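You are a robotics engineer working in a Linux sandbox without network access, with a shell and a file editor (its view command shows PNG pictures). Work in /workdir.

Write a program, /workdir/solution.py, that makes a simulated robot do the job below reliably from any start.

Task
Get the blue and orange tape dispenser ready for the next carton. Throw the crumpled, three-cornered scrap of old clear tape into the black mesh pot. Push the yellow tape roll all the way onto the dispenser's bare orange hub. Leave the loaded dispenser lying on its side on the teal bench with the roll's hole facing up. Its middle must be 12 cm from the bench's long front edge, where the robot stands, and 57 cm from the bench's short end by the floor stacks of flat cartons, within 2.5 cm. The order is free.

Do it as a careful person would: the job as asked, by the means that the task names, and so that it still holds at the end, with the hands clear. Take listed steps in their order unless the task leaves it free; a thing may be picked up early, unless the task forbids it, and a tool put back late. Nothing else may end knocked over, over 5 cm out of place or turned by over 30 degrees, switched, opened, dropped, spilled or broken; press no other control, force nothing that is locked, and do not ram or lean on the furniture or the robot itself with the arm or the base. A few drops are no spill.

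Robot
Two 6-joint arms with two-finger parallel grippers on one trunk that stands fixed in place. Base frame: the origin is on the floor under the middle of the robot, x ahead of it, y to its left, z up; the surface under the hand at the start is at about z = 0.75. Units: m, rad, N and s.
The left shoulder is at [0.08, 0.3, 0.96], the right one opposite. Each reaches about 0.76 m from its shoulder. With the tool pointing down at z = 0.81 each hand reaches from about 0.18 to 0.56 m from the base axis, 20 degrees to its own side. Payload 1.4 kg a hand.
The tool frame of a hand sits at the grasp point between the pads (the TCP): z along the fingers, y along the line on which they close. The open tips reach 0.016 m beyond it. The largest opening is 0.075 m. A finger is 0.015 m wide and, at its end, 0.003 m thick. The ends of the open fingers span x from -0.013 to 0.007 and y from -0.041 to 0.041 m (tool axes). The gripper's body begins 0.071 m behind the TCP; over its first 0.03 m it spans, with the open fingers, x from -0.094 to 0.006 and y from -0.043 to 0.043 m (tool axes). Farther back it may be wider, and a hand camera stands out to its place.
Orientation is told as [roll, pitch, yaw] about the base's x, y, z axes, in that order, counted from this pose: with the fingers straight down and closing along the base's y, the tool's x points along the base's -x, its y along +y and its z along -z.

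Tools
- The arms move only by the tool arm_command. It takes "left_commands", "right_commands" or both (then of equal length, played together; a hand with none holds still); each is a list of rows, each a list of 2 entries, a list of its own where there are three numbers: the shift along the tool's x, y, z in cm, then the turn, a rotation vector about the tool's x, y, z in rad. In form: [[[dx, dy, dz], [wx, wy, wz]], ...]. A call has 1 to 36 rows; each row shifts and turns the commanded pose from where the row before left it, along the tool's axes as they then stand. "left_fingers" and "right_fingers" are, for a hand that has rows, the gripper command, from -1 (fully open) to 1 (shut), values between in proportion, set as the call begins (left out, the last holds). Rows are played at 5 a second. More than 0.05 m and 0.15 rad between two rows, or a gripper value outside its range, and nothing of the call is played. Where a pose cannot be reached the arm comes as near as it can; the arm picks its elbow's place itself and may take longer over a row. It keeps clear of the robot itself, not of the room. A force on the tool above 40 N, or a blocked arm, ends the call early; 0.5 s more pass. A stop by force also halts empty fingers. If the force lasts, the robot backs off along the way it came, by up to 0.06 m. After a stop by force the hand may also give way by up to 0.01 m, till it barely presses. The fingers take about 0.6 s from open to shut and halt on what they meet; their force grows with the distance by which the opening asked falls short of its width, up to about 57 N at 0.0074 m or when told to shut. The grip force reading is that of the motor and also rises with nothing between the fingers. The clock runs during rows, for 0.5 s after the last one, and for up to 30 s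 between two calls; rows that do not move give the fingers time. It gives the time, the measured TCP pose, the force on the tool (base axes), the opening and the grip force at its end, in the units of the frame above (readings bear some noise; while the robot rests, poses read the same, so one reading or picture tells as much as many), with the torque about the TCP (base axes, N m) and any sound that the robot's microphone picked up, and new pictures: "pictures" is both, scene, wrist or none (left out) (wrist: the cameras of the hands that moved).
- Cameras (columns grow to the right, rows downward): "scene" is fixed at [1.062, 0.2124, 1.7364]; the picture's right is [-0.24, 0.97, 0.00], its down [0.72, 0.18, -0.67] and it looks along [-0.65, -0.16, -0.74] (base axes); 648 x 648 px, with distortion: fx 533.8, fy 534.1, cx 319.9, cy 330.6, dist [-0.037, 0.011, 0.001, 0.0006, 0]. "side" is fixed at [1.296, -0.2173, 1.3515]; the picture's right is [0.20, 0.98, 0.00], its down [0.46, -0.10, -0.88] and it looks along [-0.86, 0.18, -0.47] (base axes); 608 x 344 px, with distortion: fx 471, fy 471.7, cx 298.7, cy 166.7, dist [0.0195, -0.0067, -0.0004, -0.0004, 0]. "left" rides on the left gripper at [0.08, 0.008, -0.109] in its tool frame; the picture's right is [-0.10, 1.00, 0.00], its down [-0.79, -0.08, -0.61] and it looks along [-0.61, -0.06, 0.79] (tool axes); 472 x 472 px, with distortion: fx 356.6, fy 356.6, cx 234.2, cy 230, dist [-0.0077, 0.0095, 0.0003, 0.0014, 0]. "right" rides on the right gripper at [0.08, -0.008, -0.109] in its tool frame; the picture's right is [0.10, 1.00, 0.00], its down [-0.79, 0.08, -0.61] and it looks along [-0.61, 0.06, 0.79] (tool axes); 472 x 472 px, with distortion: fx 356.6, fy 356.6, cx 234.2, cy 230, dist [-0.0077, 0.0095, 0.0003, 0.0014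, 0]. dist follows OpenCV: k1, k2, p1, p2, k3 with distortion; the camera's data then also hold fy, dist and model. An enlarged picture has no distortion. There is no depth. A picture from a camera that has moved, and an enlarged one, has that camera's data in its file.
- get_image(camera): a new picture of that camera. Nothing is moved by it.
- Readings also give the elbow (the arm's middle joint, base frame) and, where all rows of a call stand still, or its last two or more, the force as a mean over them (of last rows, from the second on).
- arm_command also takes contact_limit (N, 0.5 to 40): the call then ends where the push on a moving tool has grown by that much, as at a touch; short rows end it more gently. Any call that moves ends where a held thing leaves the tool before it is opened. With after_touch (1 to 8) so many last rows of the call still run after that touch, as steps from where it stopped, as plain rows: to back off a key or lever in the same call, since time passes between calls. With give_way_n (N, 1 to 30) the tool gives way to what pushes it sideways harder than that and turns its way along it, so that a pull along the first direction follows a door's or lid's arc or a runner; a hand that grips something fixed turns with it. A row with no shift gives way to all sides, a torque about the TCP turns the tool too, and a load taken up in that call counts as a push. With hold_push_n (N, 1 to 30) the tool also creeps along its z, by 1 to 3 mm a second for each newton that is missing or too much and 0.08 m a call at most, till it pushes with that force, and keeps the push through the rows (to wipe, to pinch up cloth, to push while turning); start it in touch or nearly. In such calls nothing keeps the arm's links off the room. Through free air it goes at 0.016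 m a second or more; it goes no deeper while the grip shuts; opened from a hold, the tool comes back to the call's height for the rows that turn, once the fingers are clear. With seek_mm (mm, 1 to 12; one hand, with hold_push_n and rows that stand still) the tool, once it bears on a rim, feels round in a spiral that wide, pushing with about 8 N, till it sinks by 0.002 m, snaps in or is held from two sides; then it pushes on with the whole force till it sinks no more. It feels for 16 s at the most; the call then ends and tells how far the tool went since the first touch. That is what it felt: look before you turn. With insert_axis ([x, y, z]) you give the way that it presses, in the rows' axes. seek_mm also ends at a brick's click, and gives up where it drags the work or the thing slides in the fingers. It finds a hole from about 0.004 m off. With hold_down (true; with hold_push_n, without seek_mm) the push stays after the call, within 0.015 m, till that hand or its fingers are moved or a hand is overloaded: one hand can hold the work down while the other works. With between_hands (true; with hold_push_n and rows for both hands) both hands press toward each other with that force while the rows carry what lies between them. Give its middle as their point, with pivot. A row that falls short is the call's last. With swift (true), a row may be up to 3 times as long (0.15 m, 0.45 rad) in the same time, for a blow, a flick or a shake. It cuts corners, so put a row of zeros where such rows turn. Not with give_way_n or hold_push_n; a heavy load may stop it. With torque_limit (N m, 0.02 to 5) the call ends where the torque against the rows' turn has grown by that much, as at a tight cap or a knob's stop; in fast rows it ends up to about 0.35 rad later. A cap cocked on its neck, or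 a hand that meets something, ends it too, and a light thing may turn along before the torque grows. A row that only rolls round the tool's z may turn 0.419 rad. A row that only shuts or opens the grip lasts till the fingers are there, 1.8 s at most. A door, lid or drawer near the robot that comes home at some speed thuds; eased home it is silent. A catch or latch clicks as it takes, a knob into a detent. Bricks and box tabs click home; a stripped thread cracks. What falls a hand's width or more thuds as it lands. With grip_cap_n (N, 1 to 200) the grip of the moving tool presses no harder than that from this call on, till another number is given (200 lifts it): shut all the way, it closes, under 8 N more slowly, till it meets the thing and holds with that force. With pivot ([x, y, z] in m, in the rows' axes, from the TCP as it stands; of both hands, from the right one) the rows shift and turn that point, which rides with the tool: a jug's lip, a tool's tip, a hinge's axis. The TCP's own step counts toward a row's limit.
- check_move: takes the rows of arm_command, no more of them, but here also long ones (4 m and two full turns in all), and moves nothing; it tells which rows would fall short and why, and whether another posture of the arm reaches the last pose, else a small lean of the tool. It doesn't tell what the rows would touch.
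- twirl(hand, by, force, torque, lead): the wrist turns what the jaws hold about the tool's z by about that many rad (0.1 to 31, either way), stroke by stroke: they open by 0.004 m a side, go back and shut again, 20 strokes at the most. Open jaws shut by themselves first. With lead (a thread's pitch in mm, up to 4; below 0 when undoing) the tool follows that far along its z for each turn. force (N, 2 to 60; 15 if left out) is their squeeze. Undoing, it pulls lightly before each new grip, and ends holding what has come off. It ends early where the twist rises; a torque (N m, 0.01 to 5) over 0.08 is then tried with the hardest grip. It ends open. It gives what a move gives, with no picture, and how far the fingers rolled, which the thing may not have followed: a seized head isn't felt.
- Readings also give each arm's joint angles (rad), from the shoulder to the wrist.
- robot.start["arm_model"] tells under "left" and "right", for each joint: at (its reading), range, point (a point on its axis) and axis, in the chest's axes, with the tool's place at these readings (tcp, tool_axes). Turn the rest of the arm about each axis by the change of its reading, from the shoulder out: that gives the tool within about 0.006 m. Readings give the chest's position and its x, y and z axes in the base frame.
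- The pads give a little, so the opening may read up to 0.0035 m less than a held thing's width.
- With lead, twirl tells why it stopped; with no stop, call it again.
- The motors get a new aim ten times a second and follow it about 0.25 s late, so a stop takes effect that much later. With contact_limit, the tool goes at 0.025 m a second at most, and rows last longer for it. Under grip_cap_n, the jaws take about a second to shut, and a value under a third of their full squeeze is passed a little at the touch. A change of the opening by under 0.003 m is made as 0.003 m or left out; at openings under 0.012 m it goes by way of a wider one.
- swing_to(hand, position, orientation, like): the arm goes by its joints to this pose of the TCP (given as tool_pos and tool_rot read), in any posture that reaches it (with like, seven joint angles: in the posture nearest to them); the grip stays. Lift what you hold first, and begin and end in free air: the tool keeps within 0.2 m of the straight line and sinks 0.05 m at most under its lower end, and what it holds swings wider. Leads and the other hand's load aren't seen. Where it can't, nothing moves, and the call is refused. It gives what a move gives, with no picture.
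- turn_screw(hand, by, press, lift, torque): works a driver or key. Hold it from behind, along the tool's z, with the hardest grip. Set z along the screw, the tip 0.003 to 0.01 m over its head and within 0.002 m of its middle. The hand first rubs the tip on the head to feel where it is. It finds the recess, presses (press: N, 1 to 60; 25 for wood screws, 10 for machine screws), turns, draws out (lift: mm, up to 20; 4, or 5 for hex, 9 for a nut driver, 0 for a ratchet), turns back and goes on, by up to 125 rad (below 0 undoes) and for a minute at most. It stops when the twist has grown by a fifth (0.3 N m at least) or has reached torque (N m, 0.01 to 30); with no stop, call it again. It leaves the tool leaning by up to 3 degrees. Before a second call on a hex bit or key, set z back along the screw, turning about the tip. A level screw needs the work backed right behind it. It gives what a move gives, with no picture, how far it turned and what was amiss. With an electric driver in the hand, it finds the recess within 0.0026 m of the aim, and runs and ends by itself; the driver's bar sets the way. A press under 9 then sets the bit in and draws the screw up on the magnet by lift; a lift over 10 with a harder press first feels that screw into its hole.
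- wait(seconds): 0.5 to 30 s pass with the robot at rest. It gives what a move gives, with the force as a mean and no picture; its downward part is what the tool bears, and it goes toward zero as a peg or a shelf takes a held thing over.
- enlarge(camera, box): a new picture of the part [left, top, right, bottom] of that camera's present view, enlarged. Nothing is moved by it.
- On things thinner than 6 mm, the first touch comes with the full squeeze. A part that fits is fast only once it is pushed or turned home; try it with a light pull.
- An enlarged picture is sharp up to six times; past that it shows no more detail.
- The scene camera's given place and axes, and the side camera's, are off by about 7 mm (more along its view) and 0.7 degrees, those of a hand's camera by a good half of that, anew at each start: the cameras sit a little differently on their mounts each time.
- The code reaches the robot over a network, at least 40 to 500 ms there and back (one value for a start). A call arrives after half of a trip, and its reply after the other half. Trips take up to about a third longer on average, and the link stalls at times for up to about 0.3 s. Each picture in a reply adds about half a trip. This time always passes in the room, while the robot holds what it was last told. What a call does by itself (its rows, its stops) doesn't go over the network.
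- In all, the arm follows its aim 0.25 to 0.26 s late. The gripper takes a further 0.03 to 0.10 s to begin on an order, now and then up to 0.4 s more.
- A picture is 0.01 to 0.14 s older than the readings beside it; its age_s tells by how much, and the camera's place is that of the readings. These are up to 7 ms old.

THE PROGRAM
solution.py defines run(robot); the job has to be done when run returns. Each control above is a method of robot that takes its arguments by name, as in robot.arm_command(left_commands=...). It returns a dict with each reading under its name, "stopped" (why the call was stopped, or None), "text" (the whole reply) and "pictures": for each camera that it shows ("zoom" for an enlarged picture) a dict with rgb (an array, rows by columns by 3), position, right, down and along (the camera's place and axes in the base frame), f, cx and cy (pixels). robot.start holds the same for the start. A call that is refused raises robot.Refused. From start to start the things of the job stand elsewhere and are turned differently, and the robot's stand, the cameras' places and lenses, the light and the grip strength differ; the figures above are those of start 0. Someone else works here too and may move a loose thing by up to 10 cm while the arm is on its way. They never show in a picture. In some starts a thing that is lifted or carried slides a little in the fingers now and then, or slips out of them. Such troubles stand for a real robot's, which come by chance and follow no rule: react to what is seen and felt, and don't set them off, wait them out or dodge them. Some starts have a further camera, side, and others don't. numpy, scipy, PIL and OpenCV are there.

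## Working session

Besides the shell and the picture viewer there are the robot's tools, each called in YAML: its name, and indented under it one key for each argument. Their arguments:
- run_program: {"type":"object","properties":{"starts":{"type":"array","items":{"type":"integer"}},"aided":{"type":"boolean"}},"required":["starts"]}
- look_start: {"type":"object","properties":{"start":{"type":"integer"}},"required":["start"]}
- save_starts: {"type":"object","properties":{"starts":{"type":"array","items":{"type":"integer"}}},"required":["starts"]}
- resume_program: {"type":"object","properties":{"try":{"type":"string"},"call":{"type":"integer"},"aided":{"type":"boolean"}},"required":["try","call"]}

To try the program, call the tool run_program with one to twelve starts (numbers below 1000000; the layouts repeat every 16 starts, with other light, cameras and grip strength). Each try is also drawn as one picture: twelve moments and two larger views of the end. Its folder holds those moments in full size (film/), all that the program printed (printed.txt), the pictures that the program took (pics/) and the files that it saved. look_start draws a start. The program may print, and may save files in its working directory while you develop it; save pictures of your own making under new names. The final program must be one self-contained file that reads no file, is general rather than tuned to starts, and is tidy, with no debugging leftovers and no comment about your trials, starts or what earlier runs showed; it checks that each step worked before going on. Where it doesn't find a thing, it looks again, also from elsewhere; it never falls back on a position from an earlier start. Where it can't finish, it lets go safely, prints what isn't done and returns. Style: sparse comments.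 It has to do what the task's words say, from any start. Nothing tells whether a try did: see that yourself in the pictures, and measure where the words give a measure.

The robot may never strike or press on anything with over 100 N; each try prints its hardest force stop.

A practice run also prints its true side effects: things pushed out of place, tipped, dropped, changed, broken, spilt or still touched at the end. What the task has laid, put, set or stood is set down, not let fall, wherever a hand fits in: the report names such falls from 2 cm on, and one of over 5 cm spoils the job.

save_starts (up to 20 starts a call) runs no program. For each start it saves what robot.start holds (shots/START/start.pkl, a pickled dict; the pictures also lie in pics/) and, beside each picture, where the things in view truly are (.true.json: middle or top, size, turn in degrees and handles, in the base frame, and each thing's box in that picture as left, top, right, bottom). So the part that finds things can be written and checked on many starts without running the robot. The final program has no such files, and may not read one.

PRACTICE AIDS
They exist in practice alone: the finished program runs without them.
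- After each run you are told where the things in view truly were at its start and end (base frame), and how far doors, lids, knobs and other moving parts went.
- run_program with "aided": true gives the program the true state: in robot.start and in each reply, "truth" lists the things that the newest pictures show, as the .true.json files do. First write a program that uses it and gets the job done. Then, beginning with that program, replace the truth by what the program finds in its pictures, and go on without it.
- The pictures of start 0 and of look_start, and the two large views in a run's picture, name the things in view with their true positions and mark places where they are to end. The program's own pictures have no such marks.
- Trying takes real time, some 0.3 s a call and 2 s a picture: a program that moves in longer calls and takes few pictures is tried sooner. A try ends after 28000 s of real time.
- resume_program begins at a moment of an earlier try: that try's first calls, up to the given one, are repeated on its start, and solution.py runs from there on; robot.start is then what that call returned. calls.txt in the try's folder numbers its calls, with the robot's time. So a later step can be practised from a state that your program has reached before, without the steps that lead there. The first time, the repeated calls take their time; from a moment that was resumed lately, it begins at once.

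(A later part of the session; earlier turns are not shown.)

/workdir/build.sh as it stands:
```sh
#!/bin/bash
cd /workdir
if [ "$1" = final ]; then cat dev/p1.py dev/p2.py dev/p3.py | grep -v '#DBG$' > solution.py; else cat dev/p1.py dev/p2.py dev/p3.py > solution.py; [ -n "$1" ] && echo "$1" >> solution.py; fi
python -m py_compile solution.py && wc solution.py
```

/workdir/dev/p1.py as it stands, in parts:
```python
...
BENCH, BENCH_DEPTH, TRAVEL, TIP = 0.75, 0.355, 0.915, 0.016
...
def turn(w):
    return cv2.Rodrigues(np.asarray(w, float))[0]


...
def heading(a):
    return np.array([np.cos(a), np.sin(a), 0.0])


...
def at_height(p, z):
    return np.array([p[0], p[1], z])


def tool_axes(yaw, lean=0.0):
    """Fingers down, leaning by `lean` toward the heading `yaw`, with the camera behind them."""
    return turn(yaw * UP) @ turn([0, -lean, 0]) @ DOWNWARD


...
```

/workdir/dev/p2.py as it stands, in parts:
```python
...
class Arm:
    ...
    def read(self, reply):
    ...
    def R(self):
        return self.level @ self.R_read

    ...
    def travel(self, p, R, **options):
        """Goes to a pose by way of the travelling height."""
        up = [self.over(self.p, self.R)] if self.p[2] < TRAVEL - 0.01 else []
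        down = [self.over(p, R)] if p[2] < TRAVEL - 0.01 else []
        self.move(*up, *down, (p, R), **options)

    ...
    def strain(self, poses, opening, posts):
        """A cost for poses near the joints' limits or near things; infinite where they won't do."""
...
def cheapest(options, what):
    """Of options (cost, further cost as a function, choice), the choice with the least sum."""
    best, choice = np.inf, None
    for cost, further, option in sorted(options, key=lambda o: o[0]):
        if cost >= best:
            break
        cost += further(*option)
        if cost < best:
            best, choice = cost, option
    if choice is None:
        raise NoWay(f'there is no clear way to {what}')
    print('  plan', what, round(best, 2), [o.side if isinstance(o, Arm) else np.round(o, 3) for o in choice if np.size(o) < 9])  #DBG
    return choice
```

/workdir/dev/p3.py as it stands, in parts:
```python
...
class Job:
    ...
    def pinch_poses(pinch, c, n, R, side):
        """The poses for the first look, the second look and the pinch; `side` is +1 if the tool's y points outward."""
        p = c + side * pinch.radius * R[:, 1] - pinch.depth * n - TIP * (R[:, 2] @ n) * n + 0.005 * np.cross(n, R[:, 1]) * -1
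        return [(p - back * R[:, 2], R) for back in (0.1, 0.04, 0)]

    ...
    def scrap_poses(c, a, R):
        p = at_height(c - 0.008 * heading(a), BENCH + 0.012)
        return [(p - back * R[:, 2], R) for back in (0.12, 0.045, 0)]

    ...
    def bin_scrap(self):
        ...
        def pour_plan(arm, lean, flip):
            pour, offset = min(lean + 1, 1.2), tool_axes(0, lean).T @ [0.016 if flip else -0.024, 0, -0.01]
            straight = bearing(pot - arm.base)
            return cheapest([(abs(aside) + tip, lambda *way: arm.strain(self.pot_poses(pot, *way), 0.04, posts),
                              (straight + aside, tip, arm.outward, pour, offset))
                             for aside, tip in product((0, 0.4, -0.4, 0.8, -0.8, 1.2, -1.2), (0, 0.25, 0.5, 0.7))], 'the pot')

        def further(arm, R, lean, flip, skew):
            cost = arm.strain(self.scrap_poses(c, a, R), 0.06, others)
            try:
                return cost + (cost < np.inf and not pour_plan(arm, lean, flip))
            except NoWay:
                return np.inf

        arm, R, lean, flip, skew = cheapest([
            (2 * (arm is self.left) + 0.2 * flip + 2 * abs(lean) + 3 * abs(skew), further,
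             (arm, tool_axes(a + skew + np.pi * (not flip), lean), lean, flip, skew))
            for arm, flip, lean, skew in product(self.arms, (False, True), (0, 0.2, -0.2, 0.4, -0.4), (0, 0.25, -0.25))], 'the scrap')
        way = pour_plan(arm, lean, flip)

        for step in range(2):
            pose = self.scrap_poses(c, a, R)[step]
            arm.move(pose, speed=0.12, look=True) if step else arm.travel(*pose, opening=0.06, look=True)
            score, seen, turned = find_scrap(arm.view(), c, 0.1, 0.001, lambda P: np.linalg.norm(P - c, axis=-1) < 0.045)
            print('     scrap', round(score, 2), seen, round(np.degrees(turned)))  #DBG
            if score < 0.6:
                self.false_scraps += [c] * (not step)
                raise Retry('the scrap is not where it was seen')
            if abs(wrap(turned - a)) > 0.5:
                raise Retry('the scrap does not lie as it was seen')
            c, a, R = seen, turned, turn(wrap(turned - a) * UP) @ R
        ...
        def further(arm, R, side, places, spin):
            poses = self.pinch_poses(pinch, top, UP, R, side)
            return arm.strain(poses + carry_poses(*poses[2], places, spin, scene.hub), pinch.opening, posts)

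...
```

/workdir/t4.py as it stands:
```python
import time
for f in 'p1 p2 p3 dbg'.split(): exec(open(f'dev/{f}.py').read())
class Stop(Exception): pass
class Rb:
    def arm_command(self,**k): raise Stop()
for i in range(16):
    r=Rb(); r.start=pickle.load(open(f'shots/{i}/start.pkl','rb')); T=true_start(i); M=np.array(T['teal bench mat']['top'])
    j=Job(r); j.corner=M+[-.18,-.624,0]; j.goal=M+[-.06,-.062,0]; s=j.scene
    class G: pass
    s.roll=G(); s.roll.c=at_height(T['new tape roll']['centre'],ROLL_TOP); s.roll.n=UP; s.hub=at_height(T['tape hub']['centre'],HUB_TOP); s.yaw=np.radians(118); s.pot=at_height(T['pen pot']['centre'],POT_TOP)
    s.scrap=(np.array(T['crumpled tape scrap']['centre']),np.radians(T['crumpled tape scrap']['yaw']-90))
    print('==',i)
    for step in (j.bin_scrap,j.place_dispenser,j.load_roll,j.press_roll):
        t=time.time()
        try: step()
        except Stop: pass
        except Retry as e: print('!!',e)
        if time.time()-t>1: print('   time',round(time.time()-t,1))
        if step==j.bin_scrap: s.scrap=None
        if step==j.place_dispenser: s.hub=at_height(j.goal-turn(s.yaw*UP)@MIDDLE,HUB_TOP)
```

```bash
cd /workdir && sed -i 's/np.round(o, 3) for o in choice/np.round(np.float64(o), 3) for o in choice/' dev/p2.py && sed -i 's/0.005 \* np.cross(n, R\[:, 1\]) \* -1/0.005 * np.cross(n, R[:, 1])/; s/\[0.016 if flip else -0.024/[-0.016 if flip else -0.024/' dev/p3.py && sed -i "s/if np.size(o) < 9\])/if np.size(o) < 6], [round(np.degrees(bearing(np.cross(o[:, 1], UP)))) for o in choice if np.size(o) == 9], [round(slant(-o[:, 2])) for o in choice if np.size(o) == 9])/" dev/p2.py && ./build.sh && python t4.py | grep -v "plan the pot" | sed 's/np.float64//g'
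```

```text
 1192  7633 58062 solution.py
== 0
  plan the scrap 0.49 ['right', (0.2), (0.0), (0.0)] [0] [11]
  plan the dispenser's place 1.07 ['left', (1.0), (0.0)] [-30] [17]
  plan the roll 0.43 ['left', (1.0)] [-16, -16] [9, 9]
  plan the roll on its hub 0.24 ['left', array([0.5  , 0.866, 0.   ])] [60] [0]
== 1
  plan the scrap 0.46 ['right', (0.0), (1.0), (0.0)] [106] [0]
  plan the dispenser's place 1.21 ['left', (1.0), (0.0)] [-16] [17]
  plan the roll 0.43 ['left', (1.0)] [-16, -16] [9, 9]
  plan the roll on its hub 0.24 ['left', array([0.5  , 0.866, 0.   ])] [60] [0]
== 2
  plan the scrap 0.15 ['right', (0.0), (0.0), (0.0)] [100] [0]
  plan the dispenser's place 0.82 ['left', (1.0), (0.0)] [-1] [17]
  plan the roll 0.43 ['left', (1.0)] [-16, -16] [9, 9]
  plan the roll on its hub 0.25 ['left', array([0.5  , 0.866, 0.   ])] [60] [0]
== 3
  plan the scrap 0.64 ['right', (0.2), (1.0), (0.0)] [54] [11]
  plan the dispenser's place 1.54 ['left', (1.0), (0.0)] [-16] [17]
  plan the roll 0.41 ['left', (1.0)] [-16, -16] [9, 9]
  plan the roll on its hub 0.36 ['left', array([0.5  , 0.866, 0.   ])] [60] [0]
== 4
  plan the scrap 0.37 ['right', (0.0), (0.0), (0.0)] [105] [0]
  plan the dispenser's place 0.49 ['left', (1.0), (0.0)] [-30] [9]
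  plan the roll 0.41 ['left', (1.0)] [-16, -16] [9, 9]
  plan the roll on its hub 0.21 ['left', array([0.5  , 0.866, 0.   ])] [-120] [0]
== 5
  plan the scrap 3.16 ['right', (0.4), (0.0), (0.0)] [23] [23]
  plan the dispenser's place 1.06 ['left', (1.0), (0.0)] [-30] [17]
  plan the roll 0.08 ['left', (1.0)] [-16, -16] [0, 0]
  plan the roll on its hub 0.2 ['left', array([0.5  , 0.866, 0.   ])] [-120] [0]
== 6
  plan the scrap 0.98 ['right', (0.4), (0.0), (0.0)] [41] [23]
  plan the dispenser's place 1.21 ['left', (1.0), (0.0)] [-30] [9]
  plan the roll 0.44 ['left', (1.0)] [-16, -16] [9, 9]
  plan the roll on its hub 0.54 ['left', array([0.5  , 0.866, 0.   ])] [60] [0]
== 7
  plan the scrap 1.05 ['right', (0.0), (1.0), (0.25)] [51] [0]
  plan the dispenser's place 1.25 ['left', (1.0), (0.0)] [-44] [17]
  plan the roll 0.44 ['left', (1.0)] [-16, -16] [9, 9]
  plan the roll on its hub 0.54 ['left', array([0.5  , 0.866, 0.   ])] [60] [0]
== 8
  plan the scrap 0.22 ['right', (0.0), (1.0), (0.0)] [56] [0]
  plan the dispenser's place 0.68 ['left', (1.0), (0.0)] [-1] [17]
  plan the roll 0.41 ['left', (1.0)] [-16, -16] [9, 9]
  plan the roll on its hub 0.21 ['left', array([0.5  , 0.866, 0.   ])] [-120] [0]
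== 9
  plan the scrap 1.24 ['right', (-0.2), (0.0), (0.0)] [104] [11]
  plan the dispenser's place 0.99 ['left', (1.0), (0.0)] [-30] [17]
  plan the roll 0.41 ['left', (1.0)] [-16, -16] [9, 9]
  plan the roll on its hub 0.21 ['left', array([0.5  , 0.866, 0.   ])] [-120] [0]
== 10
  plan the scrap 0.32 ['right', (0.0), (1.0), (0.0)] [-13] [0]
  plan the dispenser's place 1.09 ['left', (1.0), (0.0)] [-1] [26]
  plan the roll 0.43 ['left', (1.0)] [-16, -16] [9, 9]
  plan the roll on its hub 0.25 ['left', array([0.5  , 0.866, 0.   ])] [60] [0]
== 11
!! there is no clear way to the scrap
  plan the dispenser's place 0.67 ['left', (1.0), (0.0)] [-16] [17]
  plan the roll 0.48 ['left', (1.0)] [-16, -16] [9, 9]
  plan the roll on its hub 0.55 ['left', array([0.5  , 0.866, 0.   ])] [60] [0]
== 12
  plan the scrap 0.85 ['right', (-0.2), (0.0), (0.0)] [120] [11]
  plan the dispenser's place 0.92 ['left', (1.0), (0.0)] [-44] [17]
  plan the roll 0.14 ['left', (1.0)] [-16, -16] [0, 0]
  plan the roll on its hub 0.18 ['left', array([0.5  , 0.866, 0.   ])] [-120] [0]
== 13
  plan the scrap 0.22 ['right', (0.0), (0.0), (0.0)] [-49] [0]
  plan the dispenser's place 1.06 ['left', (1.0), (0.0)] [-59] [17]
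  plan the roll 0.29 ['left', (1.0)] [-16, -16] [0, 0]
  plan the roll on its hub 0.46 ['left', array([0.5  , 0.866, 0.   ])] [-120] [0]
== 14
  plan the scrap 0.28 ['right', (0.0), (1.0), (0.0)] [52] [0]
  plan the dispenser's place 1.07 ['left', (1.0), (0.0)] [-16] [17]
  plan the roll 0.41 ['left', (1.0)] [-16, -16] [9, 9]
  plan the roll on its hub 0.21 ['left', array([0.5  , 0.866, 0.   ])] [-120] [0]
== 15
  plan the scrap 1.1 ['right', (0.4), (1.0), (0.0)] [6] [23]
  plan the dispenser's place 0.7 ['left', (1.0), (0.0)] [-44] [9]
  plan the roll 0.08 ['left', (1.0)] [-16, -16] [0, 0]
  plan the roll on its hub 0.2 ['left', array([0.5  , 0.866, 0.   ])] [-120] [0]
```

```bash
cd /workdir && python - <<'E'
s=open('dev/p3.py').read()
s=s.replace("p = at_height(c - 0.008 * heading(a), BENCH + 0.012)","p = at_height(c - 0.008 * heading(a), BENCH + 0.012 + 0.012 * abs(R[2, 1]))")
s=s.replace("""        def further(arm, R, lean, flip, skew):
            cost = arm.strain(self.scrap_poses(c, a, R), 0.06, others)""","""        def further(arm, R, lean, flip, opening):
            cost = arm.strain(self.scrap_poses(c, a, R), opening, others)""")
a=s.index("        arm, R, lean, flip, skew = cheapest([")
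b=s.index("        way = pour_plan(arm, lean, flip)\n\n")
s=s[:a]+"""        arm, R, lean, flip, opening = cheapest([
            (2 * (arm is self.left) + 0.2 * flip + 1.5 * abs(lean) + 2 * abs(skew) + 4 * abs(cant) + 0.2 * (opening < 0.05), further,
             (arm, tool_axes(a + skew + np.pi * (not flip), lean) @ turn([cant, 0, 0]), lean, flip, opening))
            for arm, flip, lean, skew, cant, opening
            in product(self.arms, (False, True), (0, 0.2, -0.2, 0.4, -0.4), (0, 0.25, -0.25), (0, 0.13, -0.13, 0.25, -0.25), (0.058, 0.046))], 'the scrap')
"""+s[b:]
s=s.replace("arm.travel(*pose, opening=0.06, look=True)","arm.travel(*pose, opening=opening, look=True)")
open('dev/p3.py','w').write(s)
E
sed -i 's/\[round(slant(-o\[:, 2\])) for o/[(round(slant(-o[:, 2])), round(o[2, 1], 2)) for o/' dev/p2.py; ./build.sh && python t4.py | grep -v "plan the pot" | sed 's/np.float64//g' | grep -E "scrap|time"
```

```text
 1193  7664 58259 solution.py
  plan the scrap 0.39 ['right', (0.2), (0.0), (0.058)] [0] [(11, (0.0))]
  plan the scrap 0.46 ['right', (0.0), (1.0), (0.058)] [106] [(0, (0.0))]
  plan the scrap 0.15 ['right', (0.0), (0.0), (0.058)] [100] [(0, (0.0))]
  plan the scrap 0.54 ['right', (0.2), (1.0), (0.058)] [54] [(11, (0.0))]
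  plan the scrap 0.37 ['right', (0.0), (0.0), (0.058)] [105] [(0, (0.0))]
  plan the scrap 1.86 ['right', (0.0), (0.0), (0.058)] [37] [(14, (-0.25))]
   time 2.6
  plan the scrap 0.73 ['right', (0.4), (0.0), (0.058)] [41] [(23, (0.0))]
  plan the scrap 0.8 ['right', (0.0), (1.0), (0.058)] [51] [(0, (0.0))]
  plan the scrap 0.22 ['right', (0.0), (1.0), (0.058)] [56] [(0, (0.0))]
  plan the scrap 0.71 ['right', (0.0), (0.0), (0.058)] [104] [(7, (-0.13))]
  plan the scrap 0.32 ['right', (0.0), (1.0), (0.058)] [-13] [(0, (0.0))]
  plan the scrap 2.87 ['right', (0.0), (1.0), (0.058)] [1] [(7, (-0.13))]
   time 1.7
  plan the scrap 0.75 ['right', (-0.2), (0.0), (0.058)] [120] [(11, (0.0))]
   time 1.3
  plan the scrap 0.22 ['right', (0.0), (0.0), (0.058)] [-49] [(0, (0.0))]
  plan the scrap 0.28 ['right', (0.0), (1.0), (0.058)] [52] [(0, (0.0))]
  plan the scrap 0.9 ['right', (0.4), (1.0), (0.058)] [6] [(23, (0.0))]
```

run_program:
  starts: [100,101,102,107]

```text
start 100: the program ran to its end; ended at 212 s after 93 calls; force stops 0; side effects: none; picture: runs/010_start100/film.png
truly, at the start (base frame, m): crumpled tape scrap middle [0.306, 0.021, 0.755], turned 15.0 degrees; pen pot top [0.485, -0.169, 0.754], turned -56.0 degrees; tape hub middle [0.443, 0.049, 0.773], turned to -0.1 degrees (shut 0.0, open 360.0); tape dispenser middle [0.454, 0.024, 0.78], turned 118.0 degrees; teal bench mat top [0.43, 0.12, 0.75], turned -90.0 degrees; new tape roll middle [0.45, 0.2, 0.774], turned -90.0 degrees; pen pot middle [0.485, -0.169, 0.799], turned -56.0 degrees; marker pen middle [0.5, 0.45, 0.759], turned -90.0 degrees; sleeve offcut middle [0.605, -0.36, 0.751], turned -90.0 degrees; sleeve offcut middle [0.632, -0.298, 0.75], turned -89.0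 degrees; sleeve offcut middle [0.63, -0.289, 0.747], turned -90.0 degrees; sleeve offcut middle [0.635, -0.246, 0.747], turned -90.0 degrees; sleeve offcut middle [0.649, -0.345, 0.747], turned -90.0 degrees; tape brake middle [0.402, 0.027, 0.78], turned to -0.0 degrees (shut 0.0, open 7.0); sleeve offcut middle [0.671, -0.244, 0.747], turned -90.0 degrees; pressure roller middle [0.509, -0.004, 0.78], turned to 0.0 degrees (shut 0.0, open 360.0)
truly, at the end (base frame, m): crumpled tape scrap middle [0.333, 0.027, 0.755], turned 12.0 degrees; pen pot top [0.485, -0.169, 0.754], turned -56.0 degrees; tape hub middle [0.442, 0.052, 0.773], turned to -2.3 degrees (shut 0.0, open 360.0); tape dispenser middle [0.453, 0.027, 0.78], turned 119.0 degrees; teal bench mat top [0.43, 0.12, 0.75], turned -90.0 degrees; marker pen middle [0.5, 0.45, 0.759], turned -90.0 degrees; pen pot middle [0.485, -0.169, 0.799], turned -56.0 degrees; sleeve offcut middle [0.605, -0.36, 0.751], turned -90.0 degrees
truly, parts that move: tape hub turns from 0 (shut) to 360 (open) degrees: -0.1 at the start, -3.3 to 0.3 on the way, -2.3 at the end; tape brake turns from 0 (shut) to 7 (open) degrees: -0 at the start, -0 to -0 on the way, -0 at the end; pressure roller turns from 0 (shut) to 360 (open) degrees: 0 at the start, -0.1 to 0.1 on the way, -0.1 at the end
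.4582 0.0715 0.8864] miss [ 2.   1.4 -4.4] [ 0.7 -0.1  0.4] f [8.0, -4.0, 0.1] op 0.0724
     ring roll 150 [0.4498 0.0553 0.8076] [-0.96 -1.19] 0.93
   move left 190.1 [0.4636 0.0756 0.8306] miss [ 2.6  0.2 -5.5] [0.4 0.4 0.5] f [0.6, -0.8, 1.8] op 0.0724
   move left 191.2 [0.4618 0.0748 0.8208] miss [ 0.8 -0.6 -0.3] [ 0.2 -0.2 -0.1] f [7.1, -3.3, 2.0] op 0.0724
   push left 193.0 [0.4618 0.0784 0.8156] f [-0.2, -0.8, 13.1]
   push left 194.8 [0.4621 0.077  0.8182] f [-3.2, 1.2, 0.8]
   move left 196.3 [0.4608 0.0768 0.8857] miss [-0.2  1.4 -7.4] [0.4 0.6 0.3] f [-2.6, 0.2, -2.3] op 0.0724
     ring roll 120 [0.4485 0.0524 0.8067] [-0.    0.01] 0.81
     seat 11.5 0.62 0.0
   move left 199.8 [0.2158 0.4883 0.9576] miss [-4.  -1.8 -2.4] [0.2 0.8 0.6] f [-2.1, -4.3, -2.9] op 0.0724
survey 199.8 151.1
     ring roll 124 [0.4411 0.0507 0.8061] [0.16 0.19] 1.0
     ring hub 39 [0.437  0.0514 0.7902] [ 1.68 -0.27] 0.52
     yaw 0.65 122 True
     pot 0.82 [ 0.4859 -0.1689  0.848 ]
     in pot 0
     scrap 0.58 [0.3239 0.0311 0.755 ] 282
     ring roll 118 [0.4388 0.0515 0.8042] [0.02 0.14] 1.0
     ring hub 32 [0.4298 0.0488 0.7886] [-2.22 -0.7 ] 0.51
     yaw 0.56 118 True
     pot 0.81 [ 0.4819 -0.1689  0.848 ]
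     in pot 0
     scrap 0.5 [ 0.4559 -0.0449  0.755 ] 12
   move right 203.6 [ 0.3427 -0.2031  0.968 ] miss [-1.7  0.5 -3.6] [ 0.1  0.2 -0.5] f [-4.4, -2.7, -2.4] op 0.0301
     pot 0.35 [ 0.5324 -0.1569  0.848 ]
     scrap 0.61 [ 0.3464 -0.1349  0.755 ] 264
   move right 205.6 [ 0.484  -0.2029  0.9732] miss [-0.3 -0.1  1.6] [ 0.1  0.  -0.1] f [-8.8, -0.5, -3.4] op 0.0301
     pot 0.59 [ 0.5204 -0.1589  0.848 ]
     scrap 0.5 [ 0.5144 -0.1829  0.755 ] 318
   move right 208.2 [ 0.3453 -0.0057  0.9715] miss [-0.4  1.7 -0.1] [0.2 0.1 0.2] f [-2.6, -2.6, -2.1] op 0.0301
     ring roll 80 [0.4525 0.0778 0.8214] [-3.87 -4.55] 0.91
     ring hub 36 [0.4551 0.0797 0.8088] [-3.5  -4.27] 0.57
     yaw 0.35 120 True
     pot 0.15 [ 0.4824 -0.1469  0.848 ]
     scrap 1.0 [0.3484 0.0651 0.755 ] 276
   move right 211.6 [ 0.2197 -0.4913  0.9565] miss [-0.1 -1.4 -3.5] [ 0.2  0.1 -0.3] f [-2.5, 4.1, -0.9] op 0.0301
  scene: roll [0.4411 0.0507 0.8061] hub [0.4411 0.0507 0.7938] 122 loaded True pot [ 0.4859 -0.1689  0.848 ] scrap (array([0.3484, 0.0651, 0.755 ]), np.float64(4.817108735504349)) binned False off [ 87.9 -34.9]
STEP place_dispenser
there is no clear way to the dispenser's place
Not done: the scrap is not seen in the pot; the dispenser is not on its place

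start 101: the program ran to its end; ended at 218 s after 100 calls; force stops 2, the hardest at 40 N; side effects: none; picture: runs/010_start101/film.png
truly, at the start (base frame, m): crumpled tape scrap middle [0.243, -0.209, 0.755], turned -67.0 degrees; pen pot top [0.374, -0.239, 0.754], turned 117.0 degrees; tape hub middle [0.491, 0.065, 0.773], turned to -0.0 degrees (shut 0.0, open 360.0); tape dispenser middle [0.503, 0.041, 0.78], turned 120.0 degrees; teal bench mat top [0.38, 0.12, 0.75], turned -90.0 degrees; pen pot middle [0.374, -0.239, 0.799], turned 117.0 degrees; new tape roll middle [0.4, 0.2, 0.774], turned -90.0 degrees; marker pen middle [0.45, 0.45, 0.759], turned -90.0 degrees; sleeve offcut middle [0.555, -0.36, 0.751], turned -90.0 degrees; sleeve offcut middle [0.582, -0.298, 0.75], turned -89.0 degrees; sleeve offcut middle [0.58, -0.289, 0.747], turned -90.0 degrees; sleeve offcut middle [0.585, -0.246, 0.747], turned -90.0 degrees; sleeve offcut middle [0.599, -0.345, 0.747], turned -90.0 degrees; sleeve offcut middle [0.621, -0.244, 0.747], turned -90.0 degrees; tape brake middle [0.452, 0.041, 0.78], turned to -0.0 degrees (shut 0.0, open 7.0); sleeve snippet middle [0.558, 0.536, 0.751], turned -90.0 degrees
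truly, at the end (base frame, m): crumpled tape scrap middle [0.288, -0.21, 0.755], turned -32.0 degrees; pen pot top [0.374, -0.239, 0.754], turned 117.0 degrees; tape hub middle [0.299, 0.088, 0.773], turned to 12.9 degrees (shut 0.0, open 360.0); tape dispenser middle [0.312, 0.065, 0.78], turned 124.0 degrees; teal bench mat top [0.38, 0.12, 0.75], turned -90.0 degrees; marker pen middle [0.45, 0.45, 0.759], turned -90.0 degrees; pen pot middle [0.374, -0.239, 0.799], turned 117.0 degrees; sleeve snippet middle [0.558, 0.536, 0.751], turned -90.0 degrees; sleeve offcut middle [0.555, -0.36, 0.751], turned -90.0 degrees; new tape roll middle [0.299, 0.089, 0.781], turned -79.0 degrees
truly, parts that move: tape hub turns from 0 (shut) to 360 (open) degrees: -0 at the start, -0 to 15.3 on the way, 12.9 at the end; tape brake turns from 0 (shut) to 7 (open) degrees: -0 at the start, -0 to -0 on the way, -0 at the end; pressure roller turns from 0 (shut) to 360 (open) degrees: 0 at the start, -0.4 to 0 on the way, -0.3 at the end
0.8572] miss [-1.1  0.9 -0.3] [-0.1  0.1 -0.1] f [3.1, -0.9, -1.5] op 0.0133
     held [0.3054 0.089  0.8612] [0.2 0.1] 0.56 in tool [-12.6 -45.5  -4.2]
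     through the bore [-0.8  0.5  0. ] 0.17
   move left 188.9 [0.311  0.1499 0.8352] miss [-1.8  2.1 -2. ] [0.4 0.4 0.1] f [0.0, -0.7, 0.2] op 0.0133
     held [0.31   0.104  0.8467] [4.4 8.8] 0.55 in tool [-12.7 -45.4  -4.5]
   move left 193.1 [0.3046 0.1345 0.8175] miss [-2.6 -0.4  0.2] [-0.3  0.5 -0. ] f [1.3, -0.4, -0.3] op 0.0133
     held [0.3024 0.0882 0.8233] [3.2 1.3] 0.53 in tool [-12.  -44.8  -5.9]
     roll bottom [ -6.1  -1.6 -14. ] 3.5
   move left 194.7 [0.305  0.1348 0.808 ] miss [-3.3 -0.3  9.2] [-0.5  1.3 -0.1] f [3.7, -0.7, 10.0] op 0.0133
   grip left 196.7 0.032 -> 0.0321 0.0 [0.3036 0.1367 0.8093] 
   move left 198.1 [0.3031 0.1373 0.849 ] miss [-0.5  0.6 -0.3] [0.2 0.1 0. ] f [-2.5, 2.2, -2.5] op 0.0321
  plan the roll on its hub 0.2 ['left', array([0.53 , 0.848, 0.   ])] [-122] [(0, np.float64(0.0))]
   move left 202.4 [0.2926 0.0677 0.8823] miss [ 0.   0.2 -3.1] [-0.2  0.  -0.1] f [1.4, -0.4, 2.6] op 0.0731
     ring roll 107 [0.2935 0.0913 0.8004] [ 0.72 -1.66] 0.92
   move left 204.2 [0.3043 0.1054 0.8269] miss [-0.3  0.3 -0.9] [-0.3  0.3  0.1] f [1.6, -2.9, 1.1] op 0.0731
   move left 205.6 [0.3039 0.1055 0.8188] miss [-0.7  0.4  6. ] [-0.1  0.1  0.1] f [-2.3, 1.4, 6.4] op 0.0729
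   push left 207.4 [0.3029 0.1053 0.8176] f [0.2, -1.1, 12.3]
   push left 209.3 [0.3036 0.1058 0.8195] f [-2.4, 0.5, 1.1]
   move left 211.1 [0.2811 0.0692 0.8849] miss [-0.2  1.5  0.1] [0.1 0.1 0. ] f [-1.7, 2.6, -2.9] op 0.0731
     ring roll 102 [0.2941 0.0899 0.8008] [ 0.02 -0.05] 0.84
     seat 12.4 0.53 0.1
   move left 216.8 [0.2195 0.4908 0.9581] miss [-0.6  0.8 -1.9] [-0.3  0.4  0.1] f [-0.2, 0.5, 0.4] op 0.0731
survey 216.8 146.5
     ring roll 113 [0.2976 0.0963 0.8057] [0.23 0.18] 1.0
     ring hub 45 [0.3006 0.0981 0.7947] [2.11 1.9 ] 0.47
     yaw 0.59 124 True
     pot 0.83 [ 0.3675 -0.2317  0.848 ]
     in pot 0
     scrap 0.99 [ 0.2835 -0.2017  0.755 ] 234
     ring roll 76 [0.3    0.0944 0.8048] [-0.01  0.38] 1.0
     yaw 0.17 86 True
     pot 0.7 [ 0.3775 -0.2337  0.848 ]
     in pot 0
     scrap 0.96 [ 0.2975 -0.2017  0.755 ] 234
  scene: roll [0.2976 0.0963 0.8057] hub [0.2976 0.0963 0.7938] 124 loaded True pot [ 0.3675 -0.2317  0.848 ] scrap (array([ 0.2835, -0.2017,  0.755 ]), np.float64(4.084070449666731)) binned False off [-6.1  4.5]
Not done: the scrap is not seen in the pot

start 102: the program ran to its end; ended at 140 s after 70 calls; force stops 3, the hardest at 40 N; side effects: none; picture: runs/010_start102/film.png
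truly, at the start (base frame, m): crumpled tape scrap middle [0.368, -0.251, 0.755], turned -49.0 degrees; pen pot top [0.522, -0.236, 0.754], turned -142.0 degrees; tape hub middle [0.437, -0.03, 0.773], turned to -0.1 degrees (shut 0.0, open 360.0); tape dispenser middle [0.448, -0.055, 0.78], turned 118.0 degrees; teal bench mat top [0.43, 0.02, 0.75], turned -90.0 degrees; pen pot middle [0.522, -0.236, 0.799], turned -142.0 degrees; marker pen middle [0.5, 0.35, 0.759], turned -90.0 degrees; new tape roll middle [0.45, 0.1, 0.774], turned -90.0 degrees; pressure roller middle [0.503, -0.083, 0.78], turned to 0.0 degrees (shut 0.0, open 360.0); tape brake middle [0.396, -0.052, 0.78], turned to -0.0 degrees (shut 0.0, open 7.0); sleeve offcut middle [0.635, -0.346, 0.747], turned -90.0 degrees; sleeve offcut middle [0.63, -0.389, 0.747], turned -90.0 degrees; sleeve snippet middle [0.608, 0.436, 0.751], turned -90.0 degrees; sleeve offcut middle [0.632, -0.398, 0.75], turned -89.0 degrees; sleeve offcut middle [0.605, -0.46, 0.751], turned -90.0 degrees; sleeve offcut middle [0.671, -0.344, 0.747], turned -90.0 degrees
truly, at the end (base frame, m): crumpled tape scrap middle [0.45, -0.241, 0.755], turned -32.0 degrees; pen pot top [0.522, -0.236, 0.754], turned -142.0 degrees; tape hub middle [0.361, -0.013, 0.773], turned to -1.0 degrees (shut 0.0, open 360.0); tape dispenser middle [0.371, -0.038, 0.78], turned 115.0 degrees; teal bench mat top [0.43, 0.02, 0.75], turned -90.0 degrees; marker pen middle [0.5, 0.35, 0.759], turned -90.0 degrees; pen pot middle [0.522, -0.236, 0.799], turned -142.0 degrees; sleeve offcut middle [0.605, -0.46, 0.751], turned -90.0 degrees; sleeve snippet middle [0.608, 0.436, 0.751], turned -90.0 degrees
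truly, parts that move: tape hub turns from 0 (shut) to 360 (open) degrees: -0.1 at the start, -3.7 to 1.8 on the way, -1 at the end; pressure roller turns from 0 (shut) to 360 (open) degrees: 0 at the start, -0.1 to 0 on the way, -0.1 at the end; tape brake turns from 0 (shut) to 7 (open) degrees: -0 at the start, -0 to -0 on the way, -0 at the end
 -42.9  -6.9]
     through the bore [ 1.  -2.2  0. ] 0.16
   move left 115.2 [0.3653 0.0398 0.8335] miss [ 1.   4.5 -4.4] [ 0.6 -0.1  0.1] f [3.8, -3.0, -1.9] op 0.0128
     held [ 0.3627 -0.0019  0.8476] [3.1 8.7] 0.54 in tool [ -8.3 -42.7  -7.2]
   move left 119.1 [0.3613 0.0259 0.8169] miss [ 1.3  3.6 -0.7] [0.3 0.3 0.2] f [-1.3, 1.3, 0.8] op 0.0128
     held [ 0.3587 -0.0177  0.8239] [ 0.1 -0.2] 0.57 in tool [ -8.7 -42.8  -7. ]
     roll bottom [  1.5   2.5 -17. ] 0.3
   move left 120.7 [0.3606 0.0264 0.8105] miss [ 0.7  2.9 10.7] [ 0.4 -0.   0.1] f [2.9, -2.2, 8.8] op 0.0128
   grip left 122.2 0.032 -> 0.0315 0.1 [0.361  0.03   0.8111] 
   move left 123.6 [0.3609 0.0339 0.8458] miss [-0.1  3.9 -5.3] [0.4 0.1 0.2] f [-5.0, 3.7, -1.1] op 0.0316
  plan the roll on its hub 0.7 ['left', array([0.469, 0.883, 0.   ])] [62] [(0, np.float64(0.0))]
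   move left 127.4 [0.3692 0.007  0.8878] miss [ 0.4  4.9 -1.2] [ 0.7 -0.1  0.1] f [-6.2, 5.1, -0.3] op 0.0733
     ring roll 134 [ 0.3561 -0.0179  0.8053] [0.03 1.37] 0.77
   move left 129.0 [0.3696 0.0111 0.8301] miss [ 1.7  4.9 -2.6] [ 0.8 -0.4  0.5] f [-3.8, 2.1, 1.9] op 0.0733
   move left 130.3 [0.3677 0.0094 0.822 ] miss [-0.2  3.2  4.3] [ 0.7 -0.1 -0.5] f [-0.1, 0.7, 4.9] op 0.0733
   push left 132.2 [0.3683 0.0141 0.8173] f [-1.2, 1.7, 13.6]
   push left 134.0 [0.3696 0.0134 0.8196] f [-2.1, 0.3, 2.9]
   move left 135.6 [0.3688 0.0092 0.8837] miss [ 0.9  3.  -6. ] [ 0.8 -0.   0.1] f [0.7, 0.7, -2.4] op 0.0733
     ring roll 126 [ 0.3551 -0.0184  0.8043] [-0.4   0.12] 0.75
     seat 11.7 0.6 0.4
   move left 139.0 [0.2193 0.4932 0.9644] miss [-0.7  3.1  4.4] [ 0.8 -0.1  0.6] f [0.8, -0.6, 0.3] op 0.0733
survey 139.0 69.9
     ring roll 147 [ 0.358  -0.0135  0.8039] [0.05 0.05] 1.0
     ring hub 65 [ 0.3547 -0.0198  0.7828] [-0.38 -0.27] 0.67
     yaw 0.76 118 True
     pot 0.82 [ 0.5198 -0.2366  0.848 ]
     in pot 0
     scrap 0.95 [ 0.4478 -0.2406  0.755 ] 240
     ring roll 112 [ 0.3593 -0.0128  0.804 ] [0.03 0.22] 1.0
     ring hub 34 [ 0.3574 -0.0138  0.7927] [-2.58 -0.8 ] 0.41
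     yaw 0.63 116 True
     pot 0.88 [ 0.5218 -0.2346  0.848 ]
     in pot 0
     scrap 0.91 [ 0.4538 -0.2366  0.755 ] 240
  scene: roll [ 0.358  -0.0135  0.8039] hub [ 0.358  -0.0135  0.7938] 118 loaded True pot [ 0.5198 -0.2366  0.848 ] scrap (array([ 0.4478, -0.2406,  0.755 ]), np.float64(4.1887902047863905)) binned False off [1.2 0.7]
STEP bin_scrap
there is no clear way to the scrap
Not done: the scrap is not seen in the pot

start 107: the program ran to its end; ended at 178 s after 87 calls; force stops 1, the hardest at 40 N; side effects: none; picture: runs/010_start107/film.png
truly, at the start (base frame, m): crumpled tape scrap middle [0.439, -0.148, 0.755], turned 91.0 degrees; pen pot top [0.461, -0.241, 0.754], turned 83.0 degrees; tape hub middle [0.488, 0.002, 0.773], turned to -0.1 degrees (shut 0.0, open 360.0); tape dispenser middle [0.499, -0.023, 0.78], turned 118.0 degrees; teal bench mat top [0.48, 0.07, 0.75], turned -90.0 degrees; pen pot middle [0.461, -0.241, 0.799], turned 83.0 degrees; new tape roll middle [0.5, 0.15, 0.774], turned -90.0 degrees; marker pen middle [0.55, 0.4, 0.759], turned -90.0 degrees; tape brake middle [0.447, -0.02, 0.78], turned to -0.0 degrees (shut 0.0, open 7.0); sleeve offcut middle [0.655, -0.41, 0.751], turned -90.0 degrees; pressure roller middle [0.554, -0.051, 0.78], turned to 0.0 degrees (shut 0.0, open 360.0); sleeve offcut middle [0.68, -0.339, 0.747], turned -90.0 degrees; sleeve offcut middle [0.682, -0.348, 0.75], turned -89.0 degrees; sleeve offcut middle [0.685, -0.296, 0.747], turned -90.0 degrees; sleeve offcut middle [0.699, -0.395, 0.747], turned -90.0 degrees; sleeve snippet middle [0.658, 0.486, 0.751], turned -90.0 degrees
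truly, at the end (base frame, m): crumpled tape scrap middle [0.445, -0.167, 0.755], turned 95.0 degrees; pen pot top [0.461, -0.241, 0.754], turned 83.0 degrees; tape hub middle [0.407, 0.032, 0.773], turned to -15.1 degrees (shut 0.0, open 360.0); tape dispenser middle [0.419, 0.008, 0.78], turned 122.0 degrees; teal bench mat top [0.48, 0.07, 0.75], turned -90.0 degrees; pen pot middle [0.461, -0.241, 0.799], turned 83.0 degrees; marker pen middle [0.55, 0.4, 0.759], turned -90.0 degrees
truly, parts that move: tape hub turns from 0 (shut) to 360 (open) degrees: -0.1 at the start, -15.7 to -0.1 on the way, -15.1 at the end; tape brake turns from 0 (shut) to 7 (open) degrees: -0 at the start, -0 to -0 on the way, -0 at the end; pressure roller turns from 0 (shut) to 360 (open) degrees: 0 at the start, 0 to 0.3 on the way, 0.3 at the end
op 0.0726
survey 158.9 92.5
     ring roll 111 [0.4083 0.0339 0.8065] [0.41 0.24] 1.0
     ring hub 38 [0.4006 0.032  0.7889] [0.98 0.15] 0.48
     yaw 0.6 122 True
     pot 0.93 [ 0.4647 -0.2394  0.848 ]
     in pot 0
     scrap 1.0 [ 0.4507 -0.1634  0.755 ] 6
     ring roll 92 [0.4032 0.0346 0.8049] [-0.23  1.13] 0.92
     ring hub 28 [0.3994 0.0406 0.7915] [-1.74  5.77] 0.42
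     yaw 0.61 122 True
     pot 0.6 [ 0.4507 -0.2394  0.848 ]
     in pot 18
     scrap 0.97 [ 0.4427 -0.1674  0.755 ] 6
  scene: roll [0.4083 0.0339 0.8065] hub [0.4083 0.0339 0.7938] 122 loaded True pot [ 0.4647 -0.2394  0.848 ] scrap (array([ 0.4507, -0.1634,  0.755 ]), np.float64(0.10471975511965978)) binned False off [ 3.3 -2.3]
STEP bin_scrap
there is no clear way to the scrap
STEP press_roll
  plan the roll on its hub 0.51 ['left', array([0.438, 0.899, 0.   ])] [64] [(0, np.float64(0.0))]
   move left 165.7 [0.4186 0.0579 0.885 ] miss [-0.6  1.5 -4.8] [1.  0.1 0.2] f [3.0, -1.5, 1.6] op 0.0726
     ring roll 115 [0.4008 0.0264 0.806 ] [-1.26 -0.02] 0.69
   move left 167.3 [0.4089 0.0526 0.8302] miss [-1.1  3.8 -4.2] [1.1 0.3 0.2] f [0.5, 1.1, 2.7] op 0.0726
   move left 168.6 [0.4096 0.0464 0.8214] miss [-0.4 -2.4  2. ] [-0.2 -0.3 -0.5] f [3.4, -1.0, 4.8] op 0.0726
   push left 170.4 [0.4075 0.0467 0.8192] f [-2.3, 0.9, 13.4]
   push left 172.2 [0.4093 0.0464 0.8218] f [1.4, 0.6, 2.1]
   move left 173.8 [0.4088 0.0509 0.8869] miss [-1.2  2.1 -4.5] [ 1.2  0.5 -0. ] f [4.0, -1.9, -1.2] op 0.0726
     ring roll 125 [0.3997 0.0258 0.8077] [-0.2   0.19] 0.78
     seat 11.6 0.52 0.3
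   move left 177.3 [0.2203 0.4878 0.9646] miss [ 0.3 -2.2  4.6] [ 1.2  0.5 -0.2] f [-3.3, -3.9, -3.0] op 0.0726
survey 177.3 92.5
     ring roll 111 [0.4079 0.0338 0.8062] [0.47 0.25] 1.0
     ring hub 37 [0.4    0.0318 0.7884] [ 1.1  -0.58] 0.46
     yaw 0.62 122 True
     pot 0.93 [ 0.4647 -0.2394  0.848 ]
     in pot 0
     scrap 1.0 [ 0.4507 -0.1634  0.755 ] 6
     ring roll 92 [0.4031 0.0347 0.8048] [-0.24  1.14] 0.93
     ring hub 28 [0.3995 0.0403 0.7916] [-1.66  5.65] 0.43
     yaw 0.63 122 True
     pot 0.61 [ 0.4527 -0.2394  0.848 ]
     in pot 21
     scrap 0.97 [ 0.4427 -0.1674  0.755 ] 6
  scene: roll [0.4079 0.0338 0.8062] hub [0.4079 0.0338 0.7938] 122 loaded True pot [ 0.4647 -0.2394  0.848 ] scrap (array([ 0.4507, -0.1634,  0.755 ]), np.float64(0.10471975511965978)) binned False off [ 3.  -2.4]
STEP bin_scrap
there is no clear way to the scrap
Not done: the scrap is not seen in the pot
```

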